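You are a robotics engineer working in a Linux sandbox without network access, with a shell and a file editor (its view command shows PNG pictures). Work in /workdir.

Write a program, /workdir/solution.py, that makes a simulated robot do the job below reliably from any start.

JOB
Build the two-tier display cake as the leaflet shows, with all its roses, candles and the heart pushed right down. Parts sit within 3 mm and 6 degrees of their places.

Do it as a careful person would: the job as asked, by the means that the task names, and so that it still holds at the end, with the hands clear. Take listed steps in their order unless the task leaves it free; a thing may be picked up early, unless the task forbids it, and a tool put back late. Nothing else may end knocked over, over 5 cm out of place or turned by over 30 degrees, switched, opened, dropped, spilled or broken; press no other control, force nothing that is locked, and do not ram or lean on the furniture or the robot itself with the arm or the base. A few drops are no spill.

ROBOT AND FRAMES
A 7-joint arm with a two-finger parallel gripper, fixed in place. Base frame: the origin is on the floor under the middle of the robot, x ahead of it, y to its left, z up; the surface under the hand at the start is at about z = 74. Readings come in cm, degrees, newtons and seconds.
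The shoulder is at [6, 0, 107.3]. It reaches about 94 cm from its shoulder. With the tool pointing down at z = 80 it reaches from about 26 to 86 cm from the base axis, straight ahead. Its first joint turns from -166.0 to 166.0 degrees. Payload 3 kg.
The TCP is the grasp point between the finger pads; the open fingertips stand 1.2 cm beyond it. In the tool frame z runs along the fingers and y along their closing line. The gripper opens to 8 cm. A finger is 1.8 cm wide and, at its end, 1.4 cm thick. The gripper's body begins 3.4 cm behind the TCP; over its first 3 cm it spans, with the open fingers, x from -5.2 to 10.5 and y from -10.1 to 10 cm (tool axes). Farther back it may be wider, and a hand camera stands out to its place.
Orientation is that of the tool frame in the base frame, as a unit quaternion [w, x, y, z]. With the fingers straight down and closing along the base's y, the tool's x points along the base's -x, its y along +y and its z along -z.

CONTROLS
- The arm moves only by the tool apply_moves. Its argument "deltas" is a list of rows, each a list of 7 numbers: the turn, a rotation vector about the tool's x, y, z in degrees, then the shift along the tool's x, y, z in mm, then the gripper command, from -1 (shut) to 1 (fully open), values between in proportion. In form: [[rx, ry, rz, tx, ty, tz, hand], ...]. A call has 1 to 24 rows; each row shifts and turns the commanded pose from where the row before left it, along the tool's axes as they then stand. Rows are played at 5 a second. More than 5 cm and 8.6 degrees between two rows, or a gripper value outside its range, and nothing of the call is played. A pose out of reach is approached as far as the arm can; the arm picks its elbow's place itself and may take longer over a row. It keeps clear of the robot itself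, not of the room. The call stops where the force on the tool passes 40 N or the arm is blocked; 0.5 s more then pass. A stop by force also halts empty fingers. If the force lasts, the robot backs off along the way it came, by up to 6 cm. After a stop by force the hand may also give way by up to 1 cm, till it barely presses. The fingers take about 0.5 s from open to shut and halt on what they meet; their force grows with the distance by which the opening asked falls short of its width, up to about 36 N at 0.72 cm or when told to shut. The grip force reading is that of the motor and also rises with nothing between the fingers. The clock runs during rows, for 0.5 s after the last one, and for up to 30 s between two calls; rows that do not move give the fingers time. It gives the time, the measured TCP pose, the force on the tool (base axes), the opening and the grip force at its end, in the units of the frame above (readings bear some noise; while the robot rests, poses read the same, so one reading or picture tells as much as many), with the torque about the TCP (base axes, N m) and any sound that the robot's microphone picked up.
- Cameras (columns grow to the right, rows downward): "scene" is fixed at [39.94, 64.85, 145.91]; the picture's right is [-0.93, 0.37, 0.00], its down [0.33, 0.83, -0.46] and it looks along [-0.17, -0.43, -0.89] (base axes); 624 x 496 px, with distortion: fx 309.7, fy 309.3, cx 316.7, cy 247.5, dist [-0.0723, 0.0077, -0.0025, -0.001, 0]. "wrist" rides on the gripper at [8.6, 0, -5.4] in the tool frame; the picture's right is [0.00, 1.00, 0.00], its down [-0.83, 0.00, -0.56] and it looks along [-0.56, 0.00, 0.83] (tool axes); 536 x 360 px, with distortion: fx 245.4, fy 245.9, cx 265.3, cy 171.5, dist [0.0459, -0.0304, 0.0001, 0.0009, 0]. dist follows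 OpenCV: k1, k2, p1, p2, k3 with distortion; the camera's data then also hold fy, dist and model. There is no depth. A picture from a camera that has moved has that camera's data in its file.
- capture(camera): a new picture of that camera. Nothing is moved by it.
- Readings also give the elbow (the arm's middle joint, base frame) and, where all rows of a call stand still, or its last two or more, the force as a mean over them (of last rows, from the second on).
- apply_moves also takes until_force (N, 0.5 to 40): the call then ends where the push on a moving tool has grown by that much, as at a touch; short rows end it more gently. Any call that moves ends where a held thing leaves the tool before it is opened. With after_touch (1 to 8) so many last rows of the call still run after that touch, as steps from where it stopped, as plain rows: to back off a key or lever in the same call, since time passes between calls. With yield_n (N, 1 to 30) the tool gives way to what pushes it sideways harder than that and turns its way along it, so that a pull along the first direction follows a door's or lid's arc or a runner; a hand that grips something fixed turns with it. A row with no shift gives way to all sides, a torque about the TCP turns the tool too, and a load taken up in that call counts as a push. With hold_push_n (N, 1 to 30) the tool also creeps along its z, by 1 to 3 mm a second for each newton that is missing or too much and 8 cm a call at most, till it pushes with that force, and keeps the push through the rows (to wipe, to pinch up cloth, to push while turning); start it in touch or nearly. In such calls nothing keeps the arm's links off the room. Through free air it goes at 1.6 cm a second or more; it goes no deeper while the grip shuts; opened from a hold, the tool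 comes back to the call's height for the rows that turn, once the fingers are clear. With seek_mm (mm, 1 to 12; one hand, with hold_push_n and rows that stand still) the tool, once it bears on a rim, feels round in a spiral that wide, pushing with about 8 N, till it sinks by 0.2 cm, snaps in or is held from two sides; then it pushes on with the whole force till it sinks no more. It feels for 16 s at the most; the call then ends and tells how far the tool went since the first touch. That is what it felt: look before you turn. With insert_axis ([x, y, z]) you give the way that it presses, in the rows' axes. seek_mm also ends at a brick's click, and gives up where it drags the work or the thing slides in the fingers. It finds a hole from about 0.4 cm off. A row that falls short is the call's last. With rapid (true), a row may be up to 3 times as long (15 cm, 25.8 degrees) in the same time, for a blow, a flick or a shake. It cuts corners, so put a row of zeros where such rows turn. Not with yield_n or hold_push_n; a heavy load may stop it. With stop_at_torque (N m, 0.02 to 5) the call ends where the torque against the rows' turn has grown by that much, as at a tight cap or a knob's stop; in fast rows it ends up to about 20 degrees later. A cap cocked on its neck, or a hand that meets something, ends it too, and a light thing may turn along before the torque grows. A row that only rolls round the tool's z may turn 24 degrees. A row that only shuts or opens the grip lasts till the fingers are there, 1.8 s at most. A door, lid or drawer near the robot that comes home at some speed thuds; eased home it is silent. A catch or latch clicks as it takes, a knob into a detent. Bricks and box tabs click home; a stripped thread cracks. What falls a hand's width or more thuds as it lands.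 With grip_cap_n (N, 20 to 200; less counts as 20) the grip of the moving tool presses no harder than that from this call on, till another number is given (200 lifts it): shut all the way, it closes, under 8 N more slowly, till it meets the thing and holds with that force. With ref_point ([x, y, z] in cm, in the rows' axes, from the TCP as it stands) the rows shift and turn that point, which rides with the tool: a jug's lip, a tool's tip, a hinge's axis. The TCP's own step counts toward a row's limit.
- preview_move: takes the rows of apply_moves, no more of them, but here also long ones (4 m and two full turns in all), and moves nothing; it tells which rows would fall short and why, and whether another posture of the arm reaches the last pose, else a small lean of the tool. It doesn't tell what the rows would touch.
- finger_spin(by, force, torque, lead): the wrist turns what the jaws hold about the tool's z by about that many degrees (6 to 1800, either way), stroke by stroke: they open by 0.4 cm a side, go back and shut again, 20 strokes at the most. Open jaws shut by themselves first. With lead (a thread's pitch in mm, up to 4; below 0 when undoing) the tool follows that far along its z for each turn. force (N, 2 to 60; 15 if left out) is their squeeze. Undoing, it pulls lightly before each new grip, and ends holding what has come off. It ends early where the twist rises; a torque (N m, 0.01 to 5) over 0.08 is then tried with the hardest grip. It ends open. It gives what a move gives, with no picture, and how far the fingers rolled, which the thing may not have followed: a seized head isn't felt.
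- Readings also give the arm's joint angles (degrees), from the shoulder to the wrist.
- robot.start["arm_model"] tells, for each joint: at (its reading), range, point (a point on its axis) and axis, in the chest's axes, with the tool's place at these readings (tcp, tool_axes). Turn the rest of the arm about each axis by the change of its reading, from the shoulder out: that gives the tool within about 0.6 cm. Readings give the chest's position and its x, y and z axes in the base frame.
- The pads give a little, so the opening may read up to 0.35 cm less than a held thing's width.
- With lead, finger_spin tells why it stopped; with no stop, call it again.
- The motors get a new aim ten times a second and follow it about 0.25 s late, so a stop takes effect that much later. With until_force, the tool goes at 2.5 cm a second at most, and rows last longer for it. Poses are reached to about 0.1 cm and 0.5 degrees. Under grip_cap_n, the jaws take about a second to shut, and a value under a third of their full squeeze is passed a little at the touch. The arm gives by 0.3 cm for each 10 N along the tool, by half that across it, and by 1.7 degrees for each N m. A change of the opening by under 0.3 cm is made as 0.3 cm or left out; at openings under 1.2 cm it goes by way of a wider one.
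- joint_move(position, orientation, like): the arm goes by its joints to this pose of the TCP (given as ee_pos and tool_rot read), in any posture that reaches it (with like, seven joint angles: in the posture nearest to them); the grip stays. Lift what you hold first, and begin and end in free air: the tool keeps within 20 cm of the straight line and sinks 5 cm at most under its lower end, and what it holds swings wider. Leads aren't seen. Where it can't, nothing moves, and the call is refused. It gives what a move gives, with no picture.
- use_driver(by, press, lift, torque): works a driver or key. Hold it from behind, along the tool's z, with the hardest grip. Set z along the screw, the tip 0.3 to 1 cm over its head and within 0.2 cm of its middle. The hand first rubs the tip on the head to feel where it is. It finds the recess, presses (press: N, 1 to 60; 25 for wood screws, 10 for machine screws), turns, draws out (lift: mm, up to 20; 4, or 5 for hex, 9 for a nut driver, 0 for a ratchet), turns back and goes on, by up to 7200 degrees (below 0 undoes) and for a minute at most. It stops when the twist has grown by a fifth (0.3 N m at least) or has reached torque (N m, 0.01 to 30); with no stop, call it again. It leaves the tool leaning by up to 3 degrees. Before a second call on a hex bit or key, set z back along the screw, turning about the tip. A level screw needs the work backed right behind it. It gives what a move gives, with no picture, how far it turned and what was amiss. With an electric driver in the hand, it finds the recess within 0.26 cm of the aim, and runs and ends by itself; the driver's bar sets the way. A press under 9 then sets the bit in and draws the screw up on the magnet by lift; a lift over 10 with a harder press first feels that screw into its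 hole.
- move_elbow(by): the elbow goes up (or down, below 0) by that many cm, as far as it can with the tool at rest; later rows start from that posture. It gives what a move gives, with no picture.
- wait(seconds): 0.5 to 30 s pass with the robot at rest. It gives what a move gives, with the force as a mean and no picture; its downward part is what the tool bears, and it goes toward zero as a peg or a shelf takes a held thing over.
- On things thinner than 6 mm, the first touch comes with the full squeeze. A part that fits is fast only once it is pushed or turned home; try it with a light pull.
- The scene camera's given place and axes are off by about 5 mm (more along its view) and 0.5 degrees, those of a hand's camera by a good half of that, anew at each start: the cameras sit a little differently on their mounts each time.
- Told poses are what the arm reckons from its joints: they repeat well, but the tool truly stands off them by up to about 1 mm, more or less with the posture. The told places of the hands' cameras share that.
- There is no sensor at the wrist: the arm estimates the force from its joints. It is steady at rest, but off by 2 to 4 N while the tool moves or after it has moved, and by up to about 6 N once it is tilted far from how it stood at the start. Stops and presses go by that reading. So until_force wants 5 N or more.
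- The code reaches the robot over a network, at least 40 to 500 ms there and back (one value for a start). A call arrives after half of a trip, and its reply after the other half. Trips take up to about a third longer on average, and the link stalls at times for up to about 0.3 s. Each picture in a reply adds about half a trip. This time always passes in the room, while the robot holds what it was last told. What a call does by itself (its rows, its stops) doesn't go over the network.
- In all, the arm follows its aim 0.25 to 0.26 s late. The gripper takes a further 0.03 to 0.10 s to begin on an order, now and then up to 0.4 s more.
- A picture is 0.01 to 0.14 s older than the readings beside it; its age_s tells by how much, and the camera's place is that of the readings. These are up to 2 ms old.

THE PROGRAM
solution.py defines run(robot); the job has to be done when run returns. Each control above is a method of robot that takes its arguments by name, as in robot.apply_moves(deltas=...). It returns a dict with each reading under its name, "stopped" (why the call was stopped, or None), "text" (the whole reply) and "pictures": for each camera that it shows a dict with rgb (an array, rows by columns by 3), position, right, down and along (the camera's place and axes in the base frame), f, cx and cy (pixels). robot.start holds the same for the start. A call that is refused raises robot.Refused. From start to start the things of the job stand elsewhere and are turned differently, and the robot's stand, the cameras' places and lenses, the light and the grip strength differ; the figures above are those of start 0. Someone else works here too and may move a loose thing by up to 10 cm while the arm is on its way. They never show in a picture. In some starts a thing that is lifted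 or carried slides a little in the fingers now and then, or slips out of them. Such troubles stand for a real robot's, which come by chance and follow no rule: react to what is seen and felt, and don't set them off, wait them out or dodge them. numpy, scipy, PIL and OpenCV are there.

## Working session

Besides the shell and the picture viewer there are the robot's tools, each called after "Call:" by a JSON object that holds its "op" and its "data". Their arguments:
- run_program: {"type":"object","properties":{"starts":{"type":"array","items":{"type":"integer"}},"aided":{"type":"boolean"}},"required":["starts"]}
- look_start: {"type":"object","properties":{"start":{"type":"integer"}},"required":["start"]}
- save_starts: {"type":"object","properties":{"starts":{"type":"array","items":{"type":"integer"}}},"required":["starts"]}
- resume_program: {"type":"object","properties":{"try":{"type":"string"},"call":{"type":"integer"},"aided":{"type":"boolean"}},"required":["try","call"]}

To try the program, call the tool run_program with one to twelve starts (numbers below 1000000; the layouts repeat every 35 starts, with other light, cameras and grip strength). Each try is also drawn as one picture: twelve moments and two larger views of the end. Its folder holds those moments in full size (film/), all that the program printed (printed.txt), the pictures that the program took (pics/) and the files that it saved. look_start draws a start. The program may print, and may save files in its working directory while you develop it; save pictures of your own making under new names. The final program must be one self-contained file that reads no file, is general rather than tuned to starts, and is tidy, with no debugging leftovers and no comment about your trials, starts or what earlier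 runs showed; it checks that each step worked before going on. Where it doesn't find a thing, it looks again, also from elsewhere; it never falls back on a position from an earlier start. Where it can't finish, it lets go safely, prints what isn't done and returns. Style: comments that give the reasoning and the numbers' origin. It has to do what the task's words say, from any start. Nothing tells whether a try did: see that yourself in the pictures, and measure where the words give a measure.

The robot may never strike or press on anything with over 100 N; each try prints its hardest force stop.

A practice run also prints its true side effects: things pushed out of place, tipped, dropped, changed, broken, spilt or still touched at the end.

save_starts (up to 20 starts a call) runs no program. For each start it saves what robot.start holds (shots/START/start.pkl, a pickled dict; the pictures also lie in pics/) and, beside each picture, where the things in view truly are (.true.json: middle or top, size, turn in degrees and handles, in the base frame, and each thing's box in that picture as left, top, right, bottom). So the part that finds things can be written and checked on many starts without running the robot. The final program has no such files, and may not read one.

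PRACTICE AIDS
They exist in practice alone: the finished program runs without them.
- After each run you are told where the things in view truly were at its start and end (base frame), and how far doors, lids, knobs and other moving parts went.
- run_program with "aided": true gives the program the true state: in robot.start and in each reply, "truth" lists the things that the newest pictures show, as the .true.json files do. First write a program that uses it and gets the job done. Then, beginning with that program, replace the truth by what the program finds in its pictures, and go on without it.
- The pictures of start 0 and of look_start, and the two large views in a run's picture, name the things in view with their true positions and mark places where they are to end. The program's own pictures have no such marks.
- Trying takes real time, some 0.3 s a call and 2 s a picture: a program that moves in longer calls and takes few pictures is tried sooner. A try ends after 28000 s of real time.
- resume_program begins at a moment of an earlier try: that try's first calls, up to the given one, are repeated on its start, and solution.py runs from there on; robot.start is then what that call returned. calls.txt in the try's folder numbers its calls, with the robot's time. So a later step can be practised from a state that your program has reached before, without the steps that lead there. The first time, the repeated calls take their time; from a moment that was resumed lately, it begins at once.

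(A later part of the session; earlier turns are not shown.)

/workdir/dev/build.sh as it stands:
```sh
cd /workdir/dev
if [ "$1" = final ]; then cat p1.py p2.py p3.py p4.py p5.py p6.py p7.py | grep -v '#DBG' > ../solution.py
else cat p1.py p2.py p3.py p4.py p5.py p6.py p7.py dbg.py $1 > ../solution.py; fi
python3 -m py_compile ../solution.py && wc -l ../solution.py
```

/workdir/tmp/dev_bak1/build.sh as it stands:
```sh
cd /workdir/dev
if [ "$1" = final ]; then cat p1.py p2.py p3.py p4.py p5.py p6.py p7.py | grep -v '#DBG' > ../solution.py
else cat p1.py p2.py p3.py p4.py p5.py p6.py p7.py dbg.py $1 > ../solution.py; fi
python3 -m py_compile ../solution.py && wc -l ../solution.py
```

```bash
cd /workdir; cat dev/p5.py; cat dev/dbg.py
```

```text
# --------------------------------------------------------------------------------------
# Getting about without touching anything
# --------------------------------------------------------------------------------------

class Scene:
    """What is known of the table. `stack` is the cake with all that has been put on it."""

    def __init__(self):
        self.walls, self.fixtures, self.stack, self.loose = [], [], [], []
        self.held = None  # in the tool's frame

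    @property
    def cake(self):
        return self.stack[0]

    def things(self, but=()):
        return [thing for thing in self.fixtures + self.stack + self.loose if thing not in but]

    def solids(self, but=()):
        return self.walls + [solid for thing in self.things(but) for solid in thing.solids]

    def mounted(self, kind):
        return [thing for thing in self.stack if thing.kind == kind]

    def lying_about(self, kind):
        return [thing for thing in self.loose if thing.kind == kind]

    def nearest(self, like):
        """The loose thing of the same kind that lies nearest to another, or None."""
        return min(self.lying_about(like.kind), default=None,
                   key=lambda thing: dist(thing.middle, like.middle))

    def replace(self, old, new):
        for group in (self.stack, self.loose):
            group[:] = [new if thing is old else thing for thing in group]
        return new

    def move_stack(self, shift, degrees=0.0, about=np.zeros(3), first=0):
        """Moves the stack, from its thing number `first` upward."""
        self.stack[first:] = [thing.moved(level(shift), turn(UP, degrees), about)
                              for thing in self.stack[first:]]


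class Pilot:
    """Plans and makes free moves among the things of the scene."""

    def __init__(self, arm, scene):
        self.arm, self.scene = arm, scene
        self.shunned = []  # stations at which something went wrong

    def room(self, p, R, opening, work=(), laden=True):
        """The hand's clearance from everything, and that of its fingers from their work.

        The things in `work`, and the table, are known well: the fingers may go close to them.
        """
        fingers, body = finger_points(opening), HAND_BODY @ R.T + p
        if laden and self.scene.held:
            fingers = np.vstack([fingers, self.scene.held.corners])
        fingers = fingers @ R.T + p
        near = [solid for thing in work for solid in thing.solids]
        clear = min(gap(np.vstack([fingers, body]), self.scene.solids(work)), gap(body, near),
                    body[:, 2].min() - TABLE)
        # The solids of a loose plate or tier are too plain to show where the fingers go in.
        near = [solid for thing in work for solid in thing.solids
                if thing.kind not in ("plate", "tier") or thing in self.scene.stack]
        return clear, min(fingers[:, 2].min() - TABLE, gap(fingers, near, 99))

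    def in_the_open(self, p, R, margin=2.5):
        """Clear of what is known, and 7 cm up: above a low thing that was moved or not seen."""
        clear, height = self.room(p, R, self.arm.width)
        return clear >= margin and height >= 7

    def slide(self, posture, poses):
        """The postures along a straight move, or None where the arm can't follow it."""
        track, solids = [], self.scene.solids()
        for p, R in poses:
            posture = follow(posture, p, R)
            if posture is None or arm_gap(posture, solids) < 0.5:
                return None
            track.append(posture)
        return track

    def exits(self, p, R, posture):
        """Places in the open that a straight move joins to a pose, as (length, posture)."""
        inward = unit(level(SHOULDER - p))
        first = min(self.room(p, R, self.arm.width))
        if self.in_the_open(p, R):
            yield 0.0, posture
        aside = np.cross(UP, inward)
        for way in (UP, -R[:, 2], unit(UP + 0.6 * inward), unit(0.4 * UP + inward),
                    unit(UP - 0.6 * inward), unit(UP + 2 * aside), unit(UP - 2 * aside)):
            q = posture
            for length in (1.5, 3, 5, 7.5, 10, 13, 16, 20, 24, 29, 34):
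                there = p + way * length
                track = self.slide(q, [(there, R)])
                if not track or min(self.room(there, R, self.arm.width)) < min(first - 0.05, 1):
                    break
                q = track[0]
                if self.in_the_open(there, R):
                    yield length + (0 if way is UP else 2), q

    def swing_is_free(self, start, end):
        solids = self.scene.solids()
        count = int(np.abs(end - start).max() / 3) + 2
        for t in sorted(np.linspace(0, 1, count), key=lambda t: abs(t - 0.5)):
            q = start + (end - start) * t
            # The real path may differ a little from the planned one, most in its middle.
            margin = 2.4 + 0.5 * min(1, 6 * min(t, 1 - t))
            if not self.in_the_open(*forward(q), margin) or arm_gap(q, solids) < 1.5:
                return False
        return True

    def line_is_free(self, p, R, posture):
        arm = self.arm
        vector = turn_vector(arm.R.T @ R)
        count = int(max(dist(p, arm.p) / 1.5, angle_of(arm.R.T @ R) / 6)) + 1
        poses = [(arm.p + (p - arm.p) * t, arm.R @ turn_by(vector * t))
                 for t in np.linspace(0, 1, count + 1)]
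        rooms = [min(self.room(*pose, arm.width)) for pose in poses]
        if min(rooms) < min(rooms[0] - 0.05, rooms[-1] - 0.05, 2.0):
            return False
        if apart(p, arm.p) > 12 and not self.in_the_open(*poses[count // 2]):
            return False
        track = self.slide(arm.q, poses)
        return (track is not None and np.abs(track[-1] - posture).max() < 30
                and max(strain(q) for q in track) < max(strain(arm.q), strain(posture)) + 2)

    def route(self, p, R, posture):
        """The postures between which to swing, on the way from here to a pose."""
        arm = self.arm
        outs, ins = list(self.exits(arm.p, arm.R, arm.q)), list(self.exits(p, R, posture))
        pairs = sorted((a + b, i, j) for i, (a, _) in enumerate(outs)
                       for j, (b, _) in enumerate(ins))
        for _, i, j in pairs[:150:2] + pairs[150::9]:
            if self.swing_is_free(outs[i][1], ins[j][1]):
                return [outs[i][1], ins[j][1]]
        # Else by way of a folded posture, high and near the base.
        for _, out in outs[::-3]:
            for _, into in ins[::-3]:
                folded = np.array([(out[0] + into[0]) / 2, -15, 0, 115, 0, 90,
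                                   (out[6] + into[6]) / 2])
                if self.swing_is_free(out, folded) and self.swing_is_free(folded, into):
                    return [out, folded, into]
        raise Setback("there is no free way to %s" % np.round(p))

    def swing(self, goal, depth=0):
        """joint_move, in halves where it would stray far or is refused."""
        start = self.arm.q
        ends = forward(start)[0], forward(goal)[0]
        middle = forward((start + goal) / 2)[0]
        if np.linalg.norm(middle - np.mean(ends, 0)) < 9 or depth > 2:
            try:
                return self.arm.must(self.arm.swing_to(goal))
            except self.arm.robot.Refused as refusal:
                log("    refused", depth, start, goal, str(refusal)[:300])  #DBG
                if depth > 2:
                    raise Setback("the arm can't swing there") from refusal
        self.swing((start + goal) / 2, depth + 1)
        self.swing(goal, depth + 1)

    def swing_over(self, p, R, posture):
        """Goes out into the open, and swings from there to the open near a pose."""
        arm = self.arm
        for _ in range(6):
            out, *way = self.route(p, R, posture)
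            if dist(forward(out)[0], arm.p) > 0.5:
                arm.must(arm.glide(forward(out)[0]))
            log("    posture off by %.0f" % np.abs(arm.q - out).max(), self.swing_is_free(arm.q, way[0])) if np.abs(arm.q - out).max() > 8 else 0  #DBG
            # The arm picks its elbow's place itself, and from another posture than the foreseen
            # one the hand takes quite another path: each swing is checked as it will really be.
            while way and (np.abs(arm.q - out).max() < 1 or self.swing_is_free(arm.q, way[0])):
                out = way.pop(0)
                self.swing(out)
                log("    swing ends off by %.0f" % np.abs(arm.q - out).max()) if np.abs(arm.q - out).max() > 4 else 0  #DBG
            if not way:
                return
            log("    new route")  #DBG
        raise Setback("the arm does not take the planned postures")

    def travel(self, p, R, posture):
        """Takes the hand to a pose by a free way."""
        arm = self.arm
        if angle_of(arm.R.T @ R) > 60 or not self.line_is_free(p, R, posture):
            self.swing_over(p, R, posture)
        if dist(p, arm.p) > 0.3 or angle_of(arm.R.T @ R) > 1.5:
            arm.must(arm.glide(p, R))

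    def viewpoint(self, target, distance, slants, avoid, wide):
        """An easy pose from which the camera sees `target` in the middle of its picture.

        `avoid` lists camera places that were used already: a new view should differ.
        `wide` is a direction that the picture's long side should follow, or None.
        """
        choices, solids = [], self.scene.solids()
        for slant in slants:
            for side in range(0, 360, 45) if slant else [0]:
                out = UP * np.cos(np.radians(slant)) + heading(side) * np.sin(np.radians(slant))
                eye = target + out * distance
                if any(angle_between(out, used - target) < 20 for used in avoid):
                    continue
                hidden = 6 * (gap(np.linspace(target + 5.5 * out, eye, 20), solids) < 0.5)
                for roll in range(0, 360, 20):
                    # Aimed 7 degrees off, since the fingers fill the picture's lower edge.
                    R = frame(-out, heading(roll)) @ turn([1, 0, 0], -7) @ CAMERA_AXES.T
                    p = eye - R @ CAMERA_PLACE
                    q = best_posture(p, R)
                    if q is not None:
                        cost = (strain(q) + np.abs(q - self.arm.q).max() / 60 + hidden
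                                + abs(slant - slants[0]) / 6)
                        if wide is not None:
                            cost += 8 * (1 - abs(R[:, 1] @ wide))
                        choices.append((cost, p, R, q))
        for _, p, R, q in sorted(choices, key=lambda c: c[0]):
            if min(self.room(p, R, self.arm.width)) > 2.5 and arm_gap(q, solids) > 2:
                return p, R, q
        return None

    def choose(self, candidates, opening, work, rise, stroke=None):
        """The best of some working poses, each given as (cost, p, R), or None.

        The hand must be able to come straight down to it from `rise` above, keeping 3 mm from
        all things but the fingers' own work, which they need only miss. With a `stroke`, what
        it holds counts as a finger, and it must also be able to go that way and up again.
        """
        best, tall = None, [solid for solid in self.scene.solids() if solid.size > 3.4]
        for prior, p, R in sorted(candidates, key=lambda c: c[0]):
            if best and prior >= best.cost:
                break
            # A rough test first, for speed: a few points of the hand against the big things.
            if gap(HAND_BODY[::11] @ R.T + p, tall, 0.3) < 0.3:
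                continue
            prior += 3 * sum(dist(p, other.p) < 1.5 and angle_of(R.T @ other.R) < 15
                             for other in self.shunned)
            q = best_posture(p, R)
            if q is None or (best and prior + strain(q) / 2 >= best.cost):
                continue
            poses = [(p + UP * h, R) for h in np.linspace(0, rise, int(rise / 1.5) + 2)]
            onward = [] if stroke is None else ([(p + stroke * t, R) for t in (0.25, 0.5, 0.75)]
                                                + [(above + stroke, R) for above, _ in poses])
            least = 3.0
            for number, pose in enumerate(poses + onward):
                clear, close = self.room(*pose, opening, work, laden=bool(onward))
                least = min(least, clear if close > 0.08 or number >= len(poses) else 0)
                if least < 0.3:
                    break
            track = least >= 0.3 and self.slide(q, onward) is not None and self.slide(q, poses)
            if track:
                cost = prior + max(strain(q), strain(track[-1])) / 2 + 3 * max(0, 1.2 - least) ** 2
                if (not best or cost < best.cost) and any(self.exits(*poses[-1], track[-1])):
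                    best = Station(cost, p, R, opening, rise, track[-1])
        return best


# A working pose, the fingers' opening, and the posture of the arm `rise` cm above the pose.
Station = namedtuple("Station", "cost p R opening rise posture")

import pickle, time
np.set_printoptions(precision=2, suppress=True, linewidth=220)
NM = {'pillar': 'cake pillar', 'heart': 'heart topper', 'rose': 'sugar rose', 'tier': 'top tier', 'plate': 'separator plate', 'candle': 'cake candle', 'cake': 'display cake'}
D = dict(truth=[], n=0, calls=0, job=None, clock=0)
def log(*a):
    with open("log.txt", "a") as f: _print("%3d/%3d" % (D["n"] - 1, D["calls"]), *[x for x in a if not (isinstance(x, str) and x == "")], file=f)
def err(t, R=np.eye(3)):
    c = [u for u in D["truth"] if u["name"] == NM.get(t.kind)]
    if not c: return "-"
    m = t.point(UP * {"rose": 2.1, "pillar": 4.15, "candle": 4.35, "heart": 4.75, "tier": 2.75, "plate": 0.6}.get(t.kind, 0))
    u = min(c, key=lambda u: np.linalg.norm(u["centre"] - m)); s = "e%s t%.0f/%d" % (R.T @ (m - u["centre"]), angle_between(t.axis, UP), u["tilt"])
    if t.kind in ("plate", "tier"): s += " y%.1f" % wrap(t.yaw - u["yaw"], 90)
    elif u["tilt"] > 45: s += " y%.1f" % wrap(azimuth(-t.axis) - 90 - u["yaw"])
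    elif t.kind == "heart": s += " y%.1f" % wrap(t.yaw - u["yaw"], 180)
    return s
def keep(eyes, picture, view):
    a, s = eyes.arm, eyes.scene; pack = lambda g: [(t.kind, t.p, t.R) for t in g]
    with open("views.pkl", "ab") as f:
        pickle.dump(dict(pic=dict(picture), p=a.p, R=a.R, q=a.q, w=a.width, mount=eyes.mount, gains=eyes.gains, truth=D["truth"], call=D["calls"], walls=[w.__dict__ for w in s.walls],
                         fixtures=pack(s.fixtures), stack=pack(s.stack), loose=pack(s.loose), held=pack([s.held] if s.held else [])), f)
    D["n"] += 1
class Spy:
    def __init__(s, robot): s.r = robot
    def __getattr__(s, name):
        f = getattr(s.r, name)
        if name in ("start", "Refused"): return f
        def g(**k):
            D["calls"] += 1; r = f(**k)
            if name == "capture": D["truth"] = r.get("truth", [])
            t = [l for l in r.get("text", "").split("\n") if "sound" in l or "heard" in l or "thud" in l]
            if t or (r.get("stopped") and "until_force" not in k): log("    !", name, r.get("stopped"), t)
            return r
        return g
def debug(job, robot): job.arm.robot = Spy(robot); D["job"] = job
_print = print
def print(*a):
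    t = " ".join(map(str, a))
    if t.startswith("Trying"): D.setdefault("sb", []).append(t[14:54]); return
    from collections import Counter
    _print(t, *["| %dx %s" % (n, k) for k, n in Counter(D.pop("sb", [])).items()])
def verdict(robot):
    T = {}
    for cam in ("scene", "wrist"):
        for u in robot.capture(camera=cam).get("truth", []): T[u["name"], tuple(np.round(u["centre"], 1))] = u
    T = list(T.values()); c = [u for u in T if u["name"] == "display cake"]
    if not c: return
    C, yaw, out = np.array(c[0]["centre"]), c[0]["yaw"], {}
    H = np.vstack([ROSE_HOLES, PILLAR_HOLES]) @ turn(UP, yaw).T; P = [np.array(u["centre"]) - C for u in T if u["name"] in (NM["rose"], NM["pillar"])]
    pr = [(h, level(p)) for p in P for h in H if np.linalg.norm(level(p) - h) < 0.4] + [(np.zeros(3), np.zeros(3))]
    if len(pr) > 3:
        x = least_squares(lambda x: np.ravel([turn(UP, x[2]) @ h + level(x) - p for h, p in pr]), [0, 0, 0.]).x; C = C + level(x); yaw += x[2]
    R = turn(UP, yaw); c[0] = dict(c[0], yaw=yaw)
    seats = dict(rose=ROSE_HOLES + UP * 81.9, pillar=PILLAR_HOLES + UP * 83.9, plate=[UP * 87.8], tier=[UP * 90.35], heart=[UP * 95.5], candle=TIER_HOLES[1:] + UP * 95.0)
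    for k, S in seats.items():
        us = [u for u in T if u["name"] == NM[k]]; e = [min(np.linalg.norm(R.T @ (u["centre"] - level(C)) - s) for s in S) for u in us]
        if us: out[k] = "%s%d %.2f t%d" % (k[:2], len(us), max(e), max(u["tilt"] for u in us)) + (" y%.0f" % wrap(us[0]["yaw"] - c[0]["yaw"], 180 if k == "heart" else 90) if k in ("plate", "tier", "heart") else "")
    _print("VERDICT", " | ".join(out.values()))
def crashed():
    import traceback; t = traceback.format_exc(); log(t); D["cr"] = D.get("cr", 0) + 1
    if D["cr"] < 2: _print("CRASH", [l.strip()[:110] for l in t.split("\n") if "line" in l][-2:], t.split("\n")[-2][:150])
_run = run
def run(robot):
    try: _run(robot); verdict(robot)
    except Exception:
        import traceback; t = traceback.format_exc(); log(t); _print("CRASH", [l.strip()[:110] for l in t.split("\n") if "line" in l][-2:], t.split("\n")[-2][:150])
```

```bash
cd /workdir; bash dev/build.sh final; grep -n 'log(\|DBG\|crashed\|debug\|truth\|open(' solution.py | grep -v in_the_open | head; grep -n -i 'trial\|start [0-9]\|run [0-9]\|earlier run\|practice' solution.py | head; sed -n 1,60p solution.py
```

```text
2606 ../solution.py
433:    red, green, blue = np.moveaxis(np.log(cv2.GaussianBlur(rgb, (0, 0), 0.6) + 4), -1, 0)
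438:        "white": (ramp(green, np.log(55), np.log(200)) * ramp(np.abs(warm), 0.24, 0.14)
"""Builds the two-tier display cake in the leaflet's order.

That is: four roses and four pillars into the cake, the plate onto the pillars, the top tier
into the plate's ring, then the heart and four candles into the tier.

The hand camera is first calibrated on the cake's holes. All things are found by fitting the
outlines of simple models to the edges in its pictures, and the same models tell where the hand
has room. Each part is looked at closely, taken with a grip that can also put it in place,
looked at in the fingers, lowered by touch, and looked at again in its place. A part that lies
awkwardly is laid down anew first, or raked out of its corner. After a setback the hand backs
off, looks again and goes on.

Lengths are in cm and angles in degrees, in the base frame unless said otherwise. A pose is a
place `p` with axes `R` (as columns).
"""

import heapq
from collections import namedtuple
from copy import copy
from functools import cached_property
from itertools import product
from math import dist

import cv2
import numpy as np
from scipy import ndimage
from scipy.optimize import least_squares
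from scipy.spatial.transform import Rotation

UP = np.array([0.0, 0.0, 1.0])
TABLE = 74.0


# --------------------------------------------------------------------------------------
# Vectors and turns
# --------------------------------------------------------------------------------------

def unit(v):
    v = np.asarray(v, float)
    return v / np.linalg.norm(v)


def level(v):
    """The part of v that lies in the table's plane."""
    return np.array([v[0], v[1], 0.0])


def apart(a, b):
    """The distance of two places as seen from above."""
    return dist(a[:2], b[:2])


def at_height(p, z):
    return np.array([p[0], p[1], z])


def heading(degrees):
    a = np.radians(degrees)
    return np.array([np.cos(a), np.sin(a), 0.0])
```

Call:
{"op": "run_program", "data": {"starts": [100]}}

```text
start 100: the program ran to its end; ended at 990 s after 509 calls; force stops 0; side effects: none; picture: runs/052_start100/film.png
truly, at the start (base frame, cm): cake pillar middle [40.7, 21.4, 75.1], turned 155.0 degrees; sugar rose middle [62.9, -24.5, 76.7], turned -70.0 degrees; cake pillar middle [44.1, 12.5, 75.1], turned -74.0 degrees; sugar rose middle [64.7, -29.4, 76.7], turned -70.0 degrees; cake pillar middle [42.4, 38.1, 75.1], turned -127.0 degrees; sugar rose middle [66.4, -34.3, 76.7], turned -70.0 degrees; cake pillar middle [45.1, 1.4, 75.1], turned 17.0 degrees; sugar rose middle [67.8, -22.7, 76.7], turned -70.0 degrees; separator plate middle [71.2, 30.8, 77.6], turned -95.0 degrees; top tier middle [74.4, 14.8, 76.7], turned -95.0 degrees; heart topper middle [41.6, -31.1, 74.6], turned 88.0 degrees; cake candle middle [69.6, -27.6, 78.9], turned -70.0 degrees; cake candle middle [71.3, -32.5, 78.9], turned -70.0 degrees; cake candle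 middle [72.7, -21.0, 78.9], turned -70.0 degrees; cake candle middle [74.5, -25.9, 78.9], turned -70.0 degrees; pillar block middle [54.6, 21.5, 75.5], turned -90.0 degrees
truly, at the end (base frame, cm): sugar rose middle [71.4, -3.0, 81.9], turned -131.0 degrees; cake pillar middle [59.2, -7.3, 83.9], turned 161.0 degrees; sugar rose middle [63.6, -10.8, 81.9], turned -52.0 degrees; cake pillar middle [68.0, -7.3, 83.9], turned -129.0 degrees; sugar rose middle [63.6, 4.9, 81.9], turned -150.0 degrees; cake pillar middle [59.2, 1.4, 83.9], turned 47.0 degrees; sugar rose middle [55.8, -3.0, 81.9], turned 119.0 degrees; separator plate middle [63.6, -3.0, 87.8], turned -180.0 degrees; top tier middle [63.6, -3.1, 90.3], turned -180.0 degrees; heart topper middle [63.6, -3.1, 95.5], turned 91.0 degrees; cake candle middle [61.2, -0.7, 95.0], turned -91.0 degrees; cake candle middle [66.0, -0.6, 95.0], turned -29.0 degrees; cake candle middle [66.0, -5.5, 95.0], turned 160.0 degrees; cake candle middle [61.2, -5.5, 95.0], turned -9.0 degrees; display cake middle [63.6, -3.0, 78.1], turned -90.0 degrees; pillar block middle [54.6, 21.5, 75.5], turned -90.0 degrees
The cake is built.
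```

View /workdir/runs/052_start100/film.png

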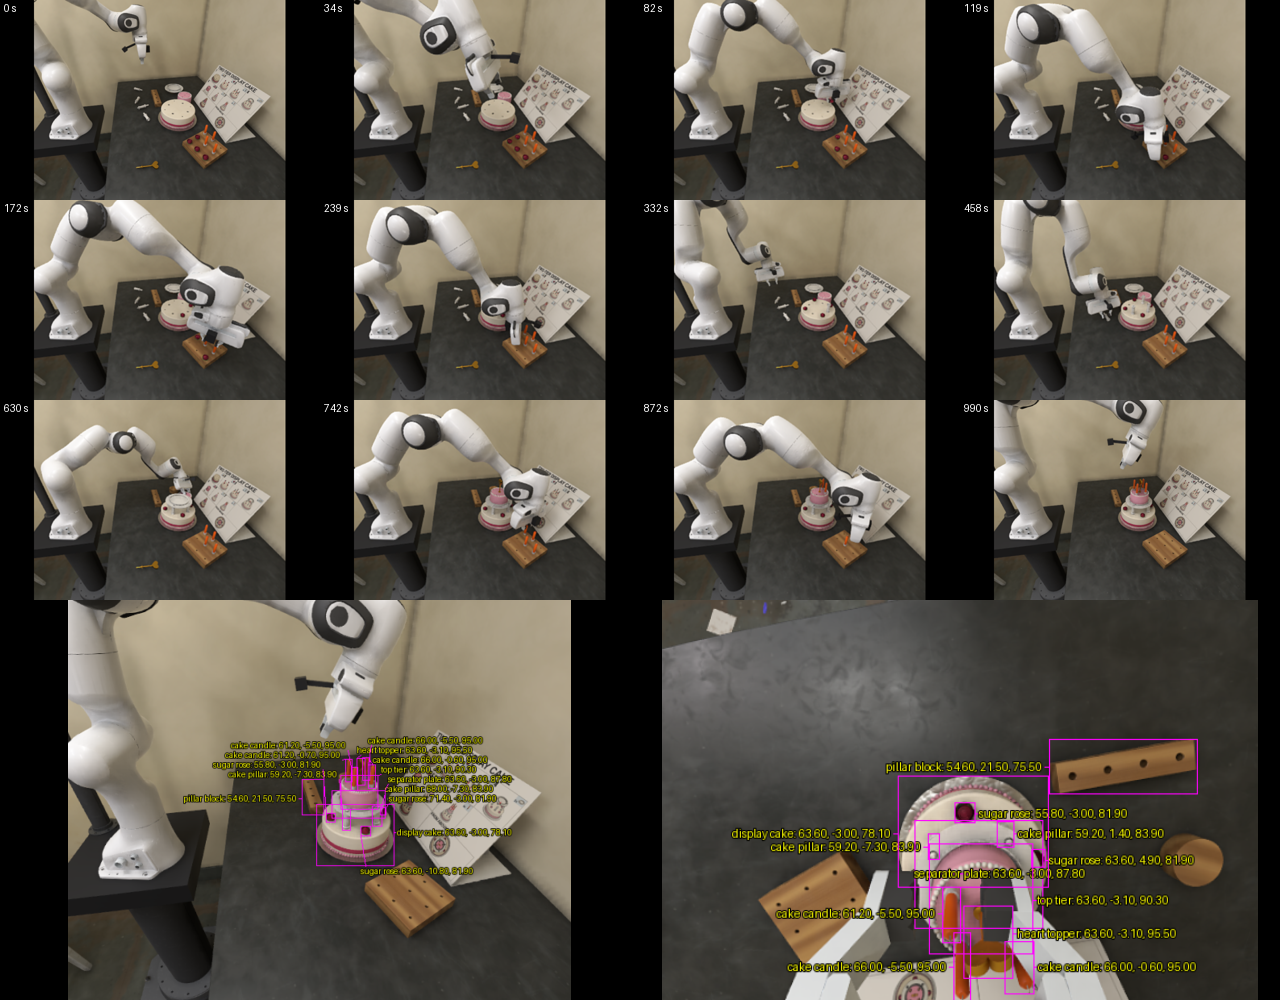

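```bash
cd /workdir; ls runs/052_start100 runs/052_start100/film | head -40; cat runs/052_start100/printed.txt
```

```text
runs/052_start100:
calls.txt
film
film.png
pics
printed.txt
solution.py

runs/052_start100/film:
00_0s.png
01_34s.png
02_82s.png
03_119s.png
04_172s.png
05_239s.png
06_332s.png
07_458s.png
08_630s.png
09_742s.png
10_872s.png
11_990s.png
The cake is built.
```

```bash
cd /workdir; cp solution.py tmp/final_v1.py; bash dev/build.sh; cat tmp/lg.sh; cat tmp/acc2.py
```

```text
2711 ../solution.py
d=$(ls -d /workdir/runs/*_start$1/ | tail -1); echo $d; sed 's/array//g; s/  */ /g; s/\[ /[/g; s/ \]/]/g; s/-0\./-./g; s/\([ [/]\)0\./\1./g' $d/log.txt | cut -c1-${W:-200}
exec(open('/workdir/tmp/vw.py').read().split("if __name__")[0])
def tr(v,k):
    t=[u for u in v.r['truth'] if u['name']==NM[k]]; return t and (np.array(t[0]['centre'][:2]),t[0]['yaw'])
for run in sys.argv[1:]:
    V=views(run); S={}; last=None; print(run)
    for i,v in enumerate(V):
        for k in ('cake','plate','tier'): S[k]=tr(v,k) or S.get(k)
        if not v.sc.stack: continue
        ks=['cake']+[k for k in ('plate','tier') if v.sc.mounted(k)]
        if 'C0' not in S: S['C0']=S['cake']
        row=[*(S['cake'][0]-S['C0'][0]),S['cake'][1]-S['C0'][1]]
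        for k in ks[1:]: row+=[*(S[k][0]-S['cake'][0]),wrap(S[k][1]-S['cake'][1],90)]
        row=np.array(row)
        if last is None or len(row)!=len(last) or (np.abs(row-last)*np.array([1,1,.1]*3)[:len(row)]).max()>0.045:
            print(' ',i,v.sc.stack[-1].kind,len(v.sc.stack),np.round(row,2)); last=row
```

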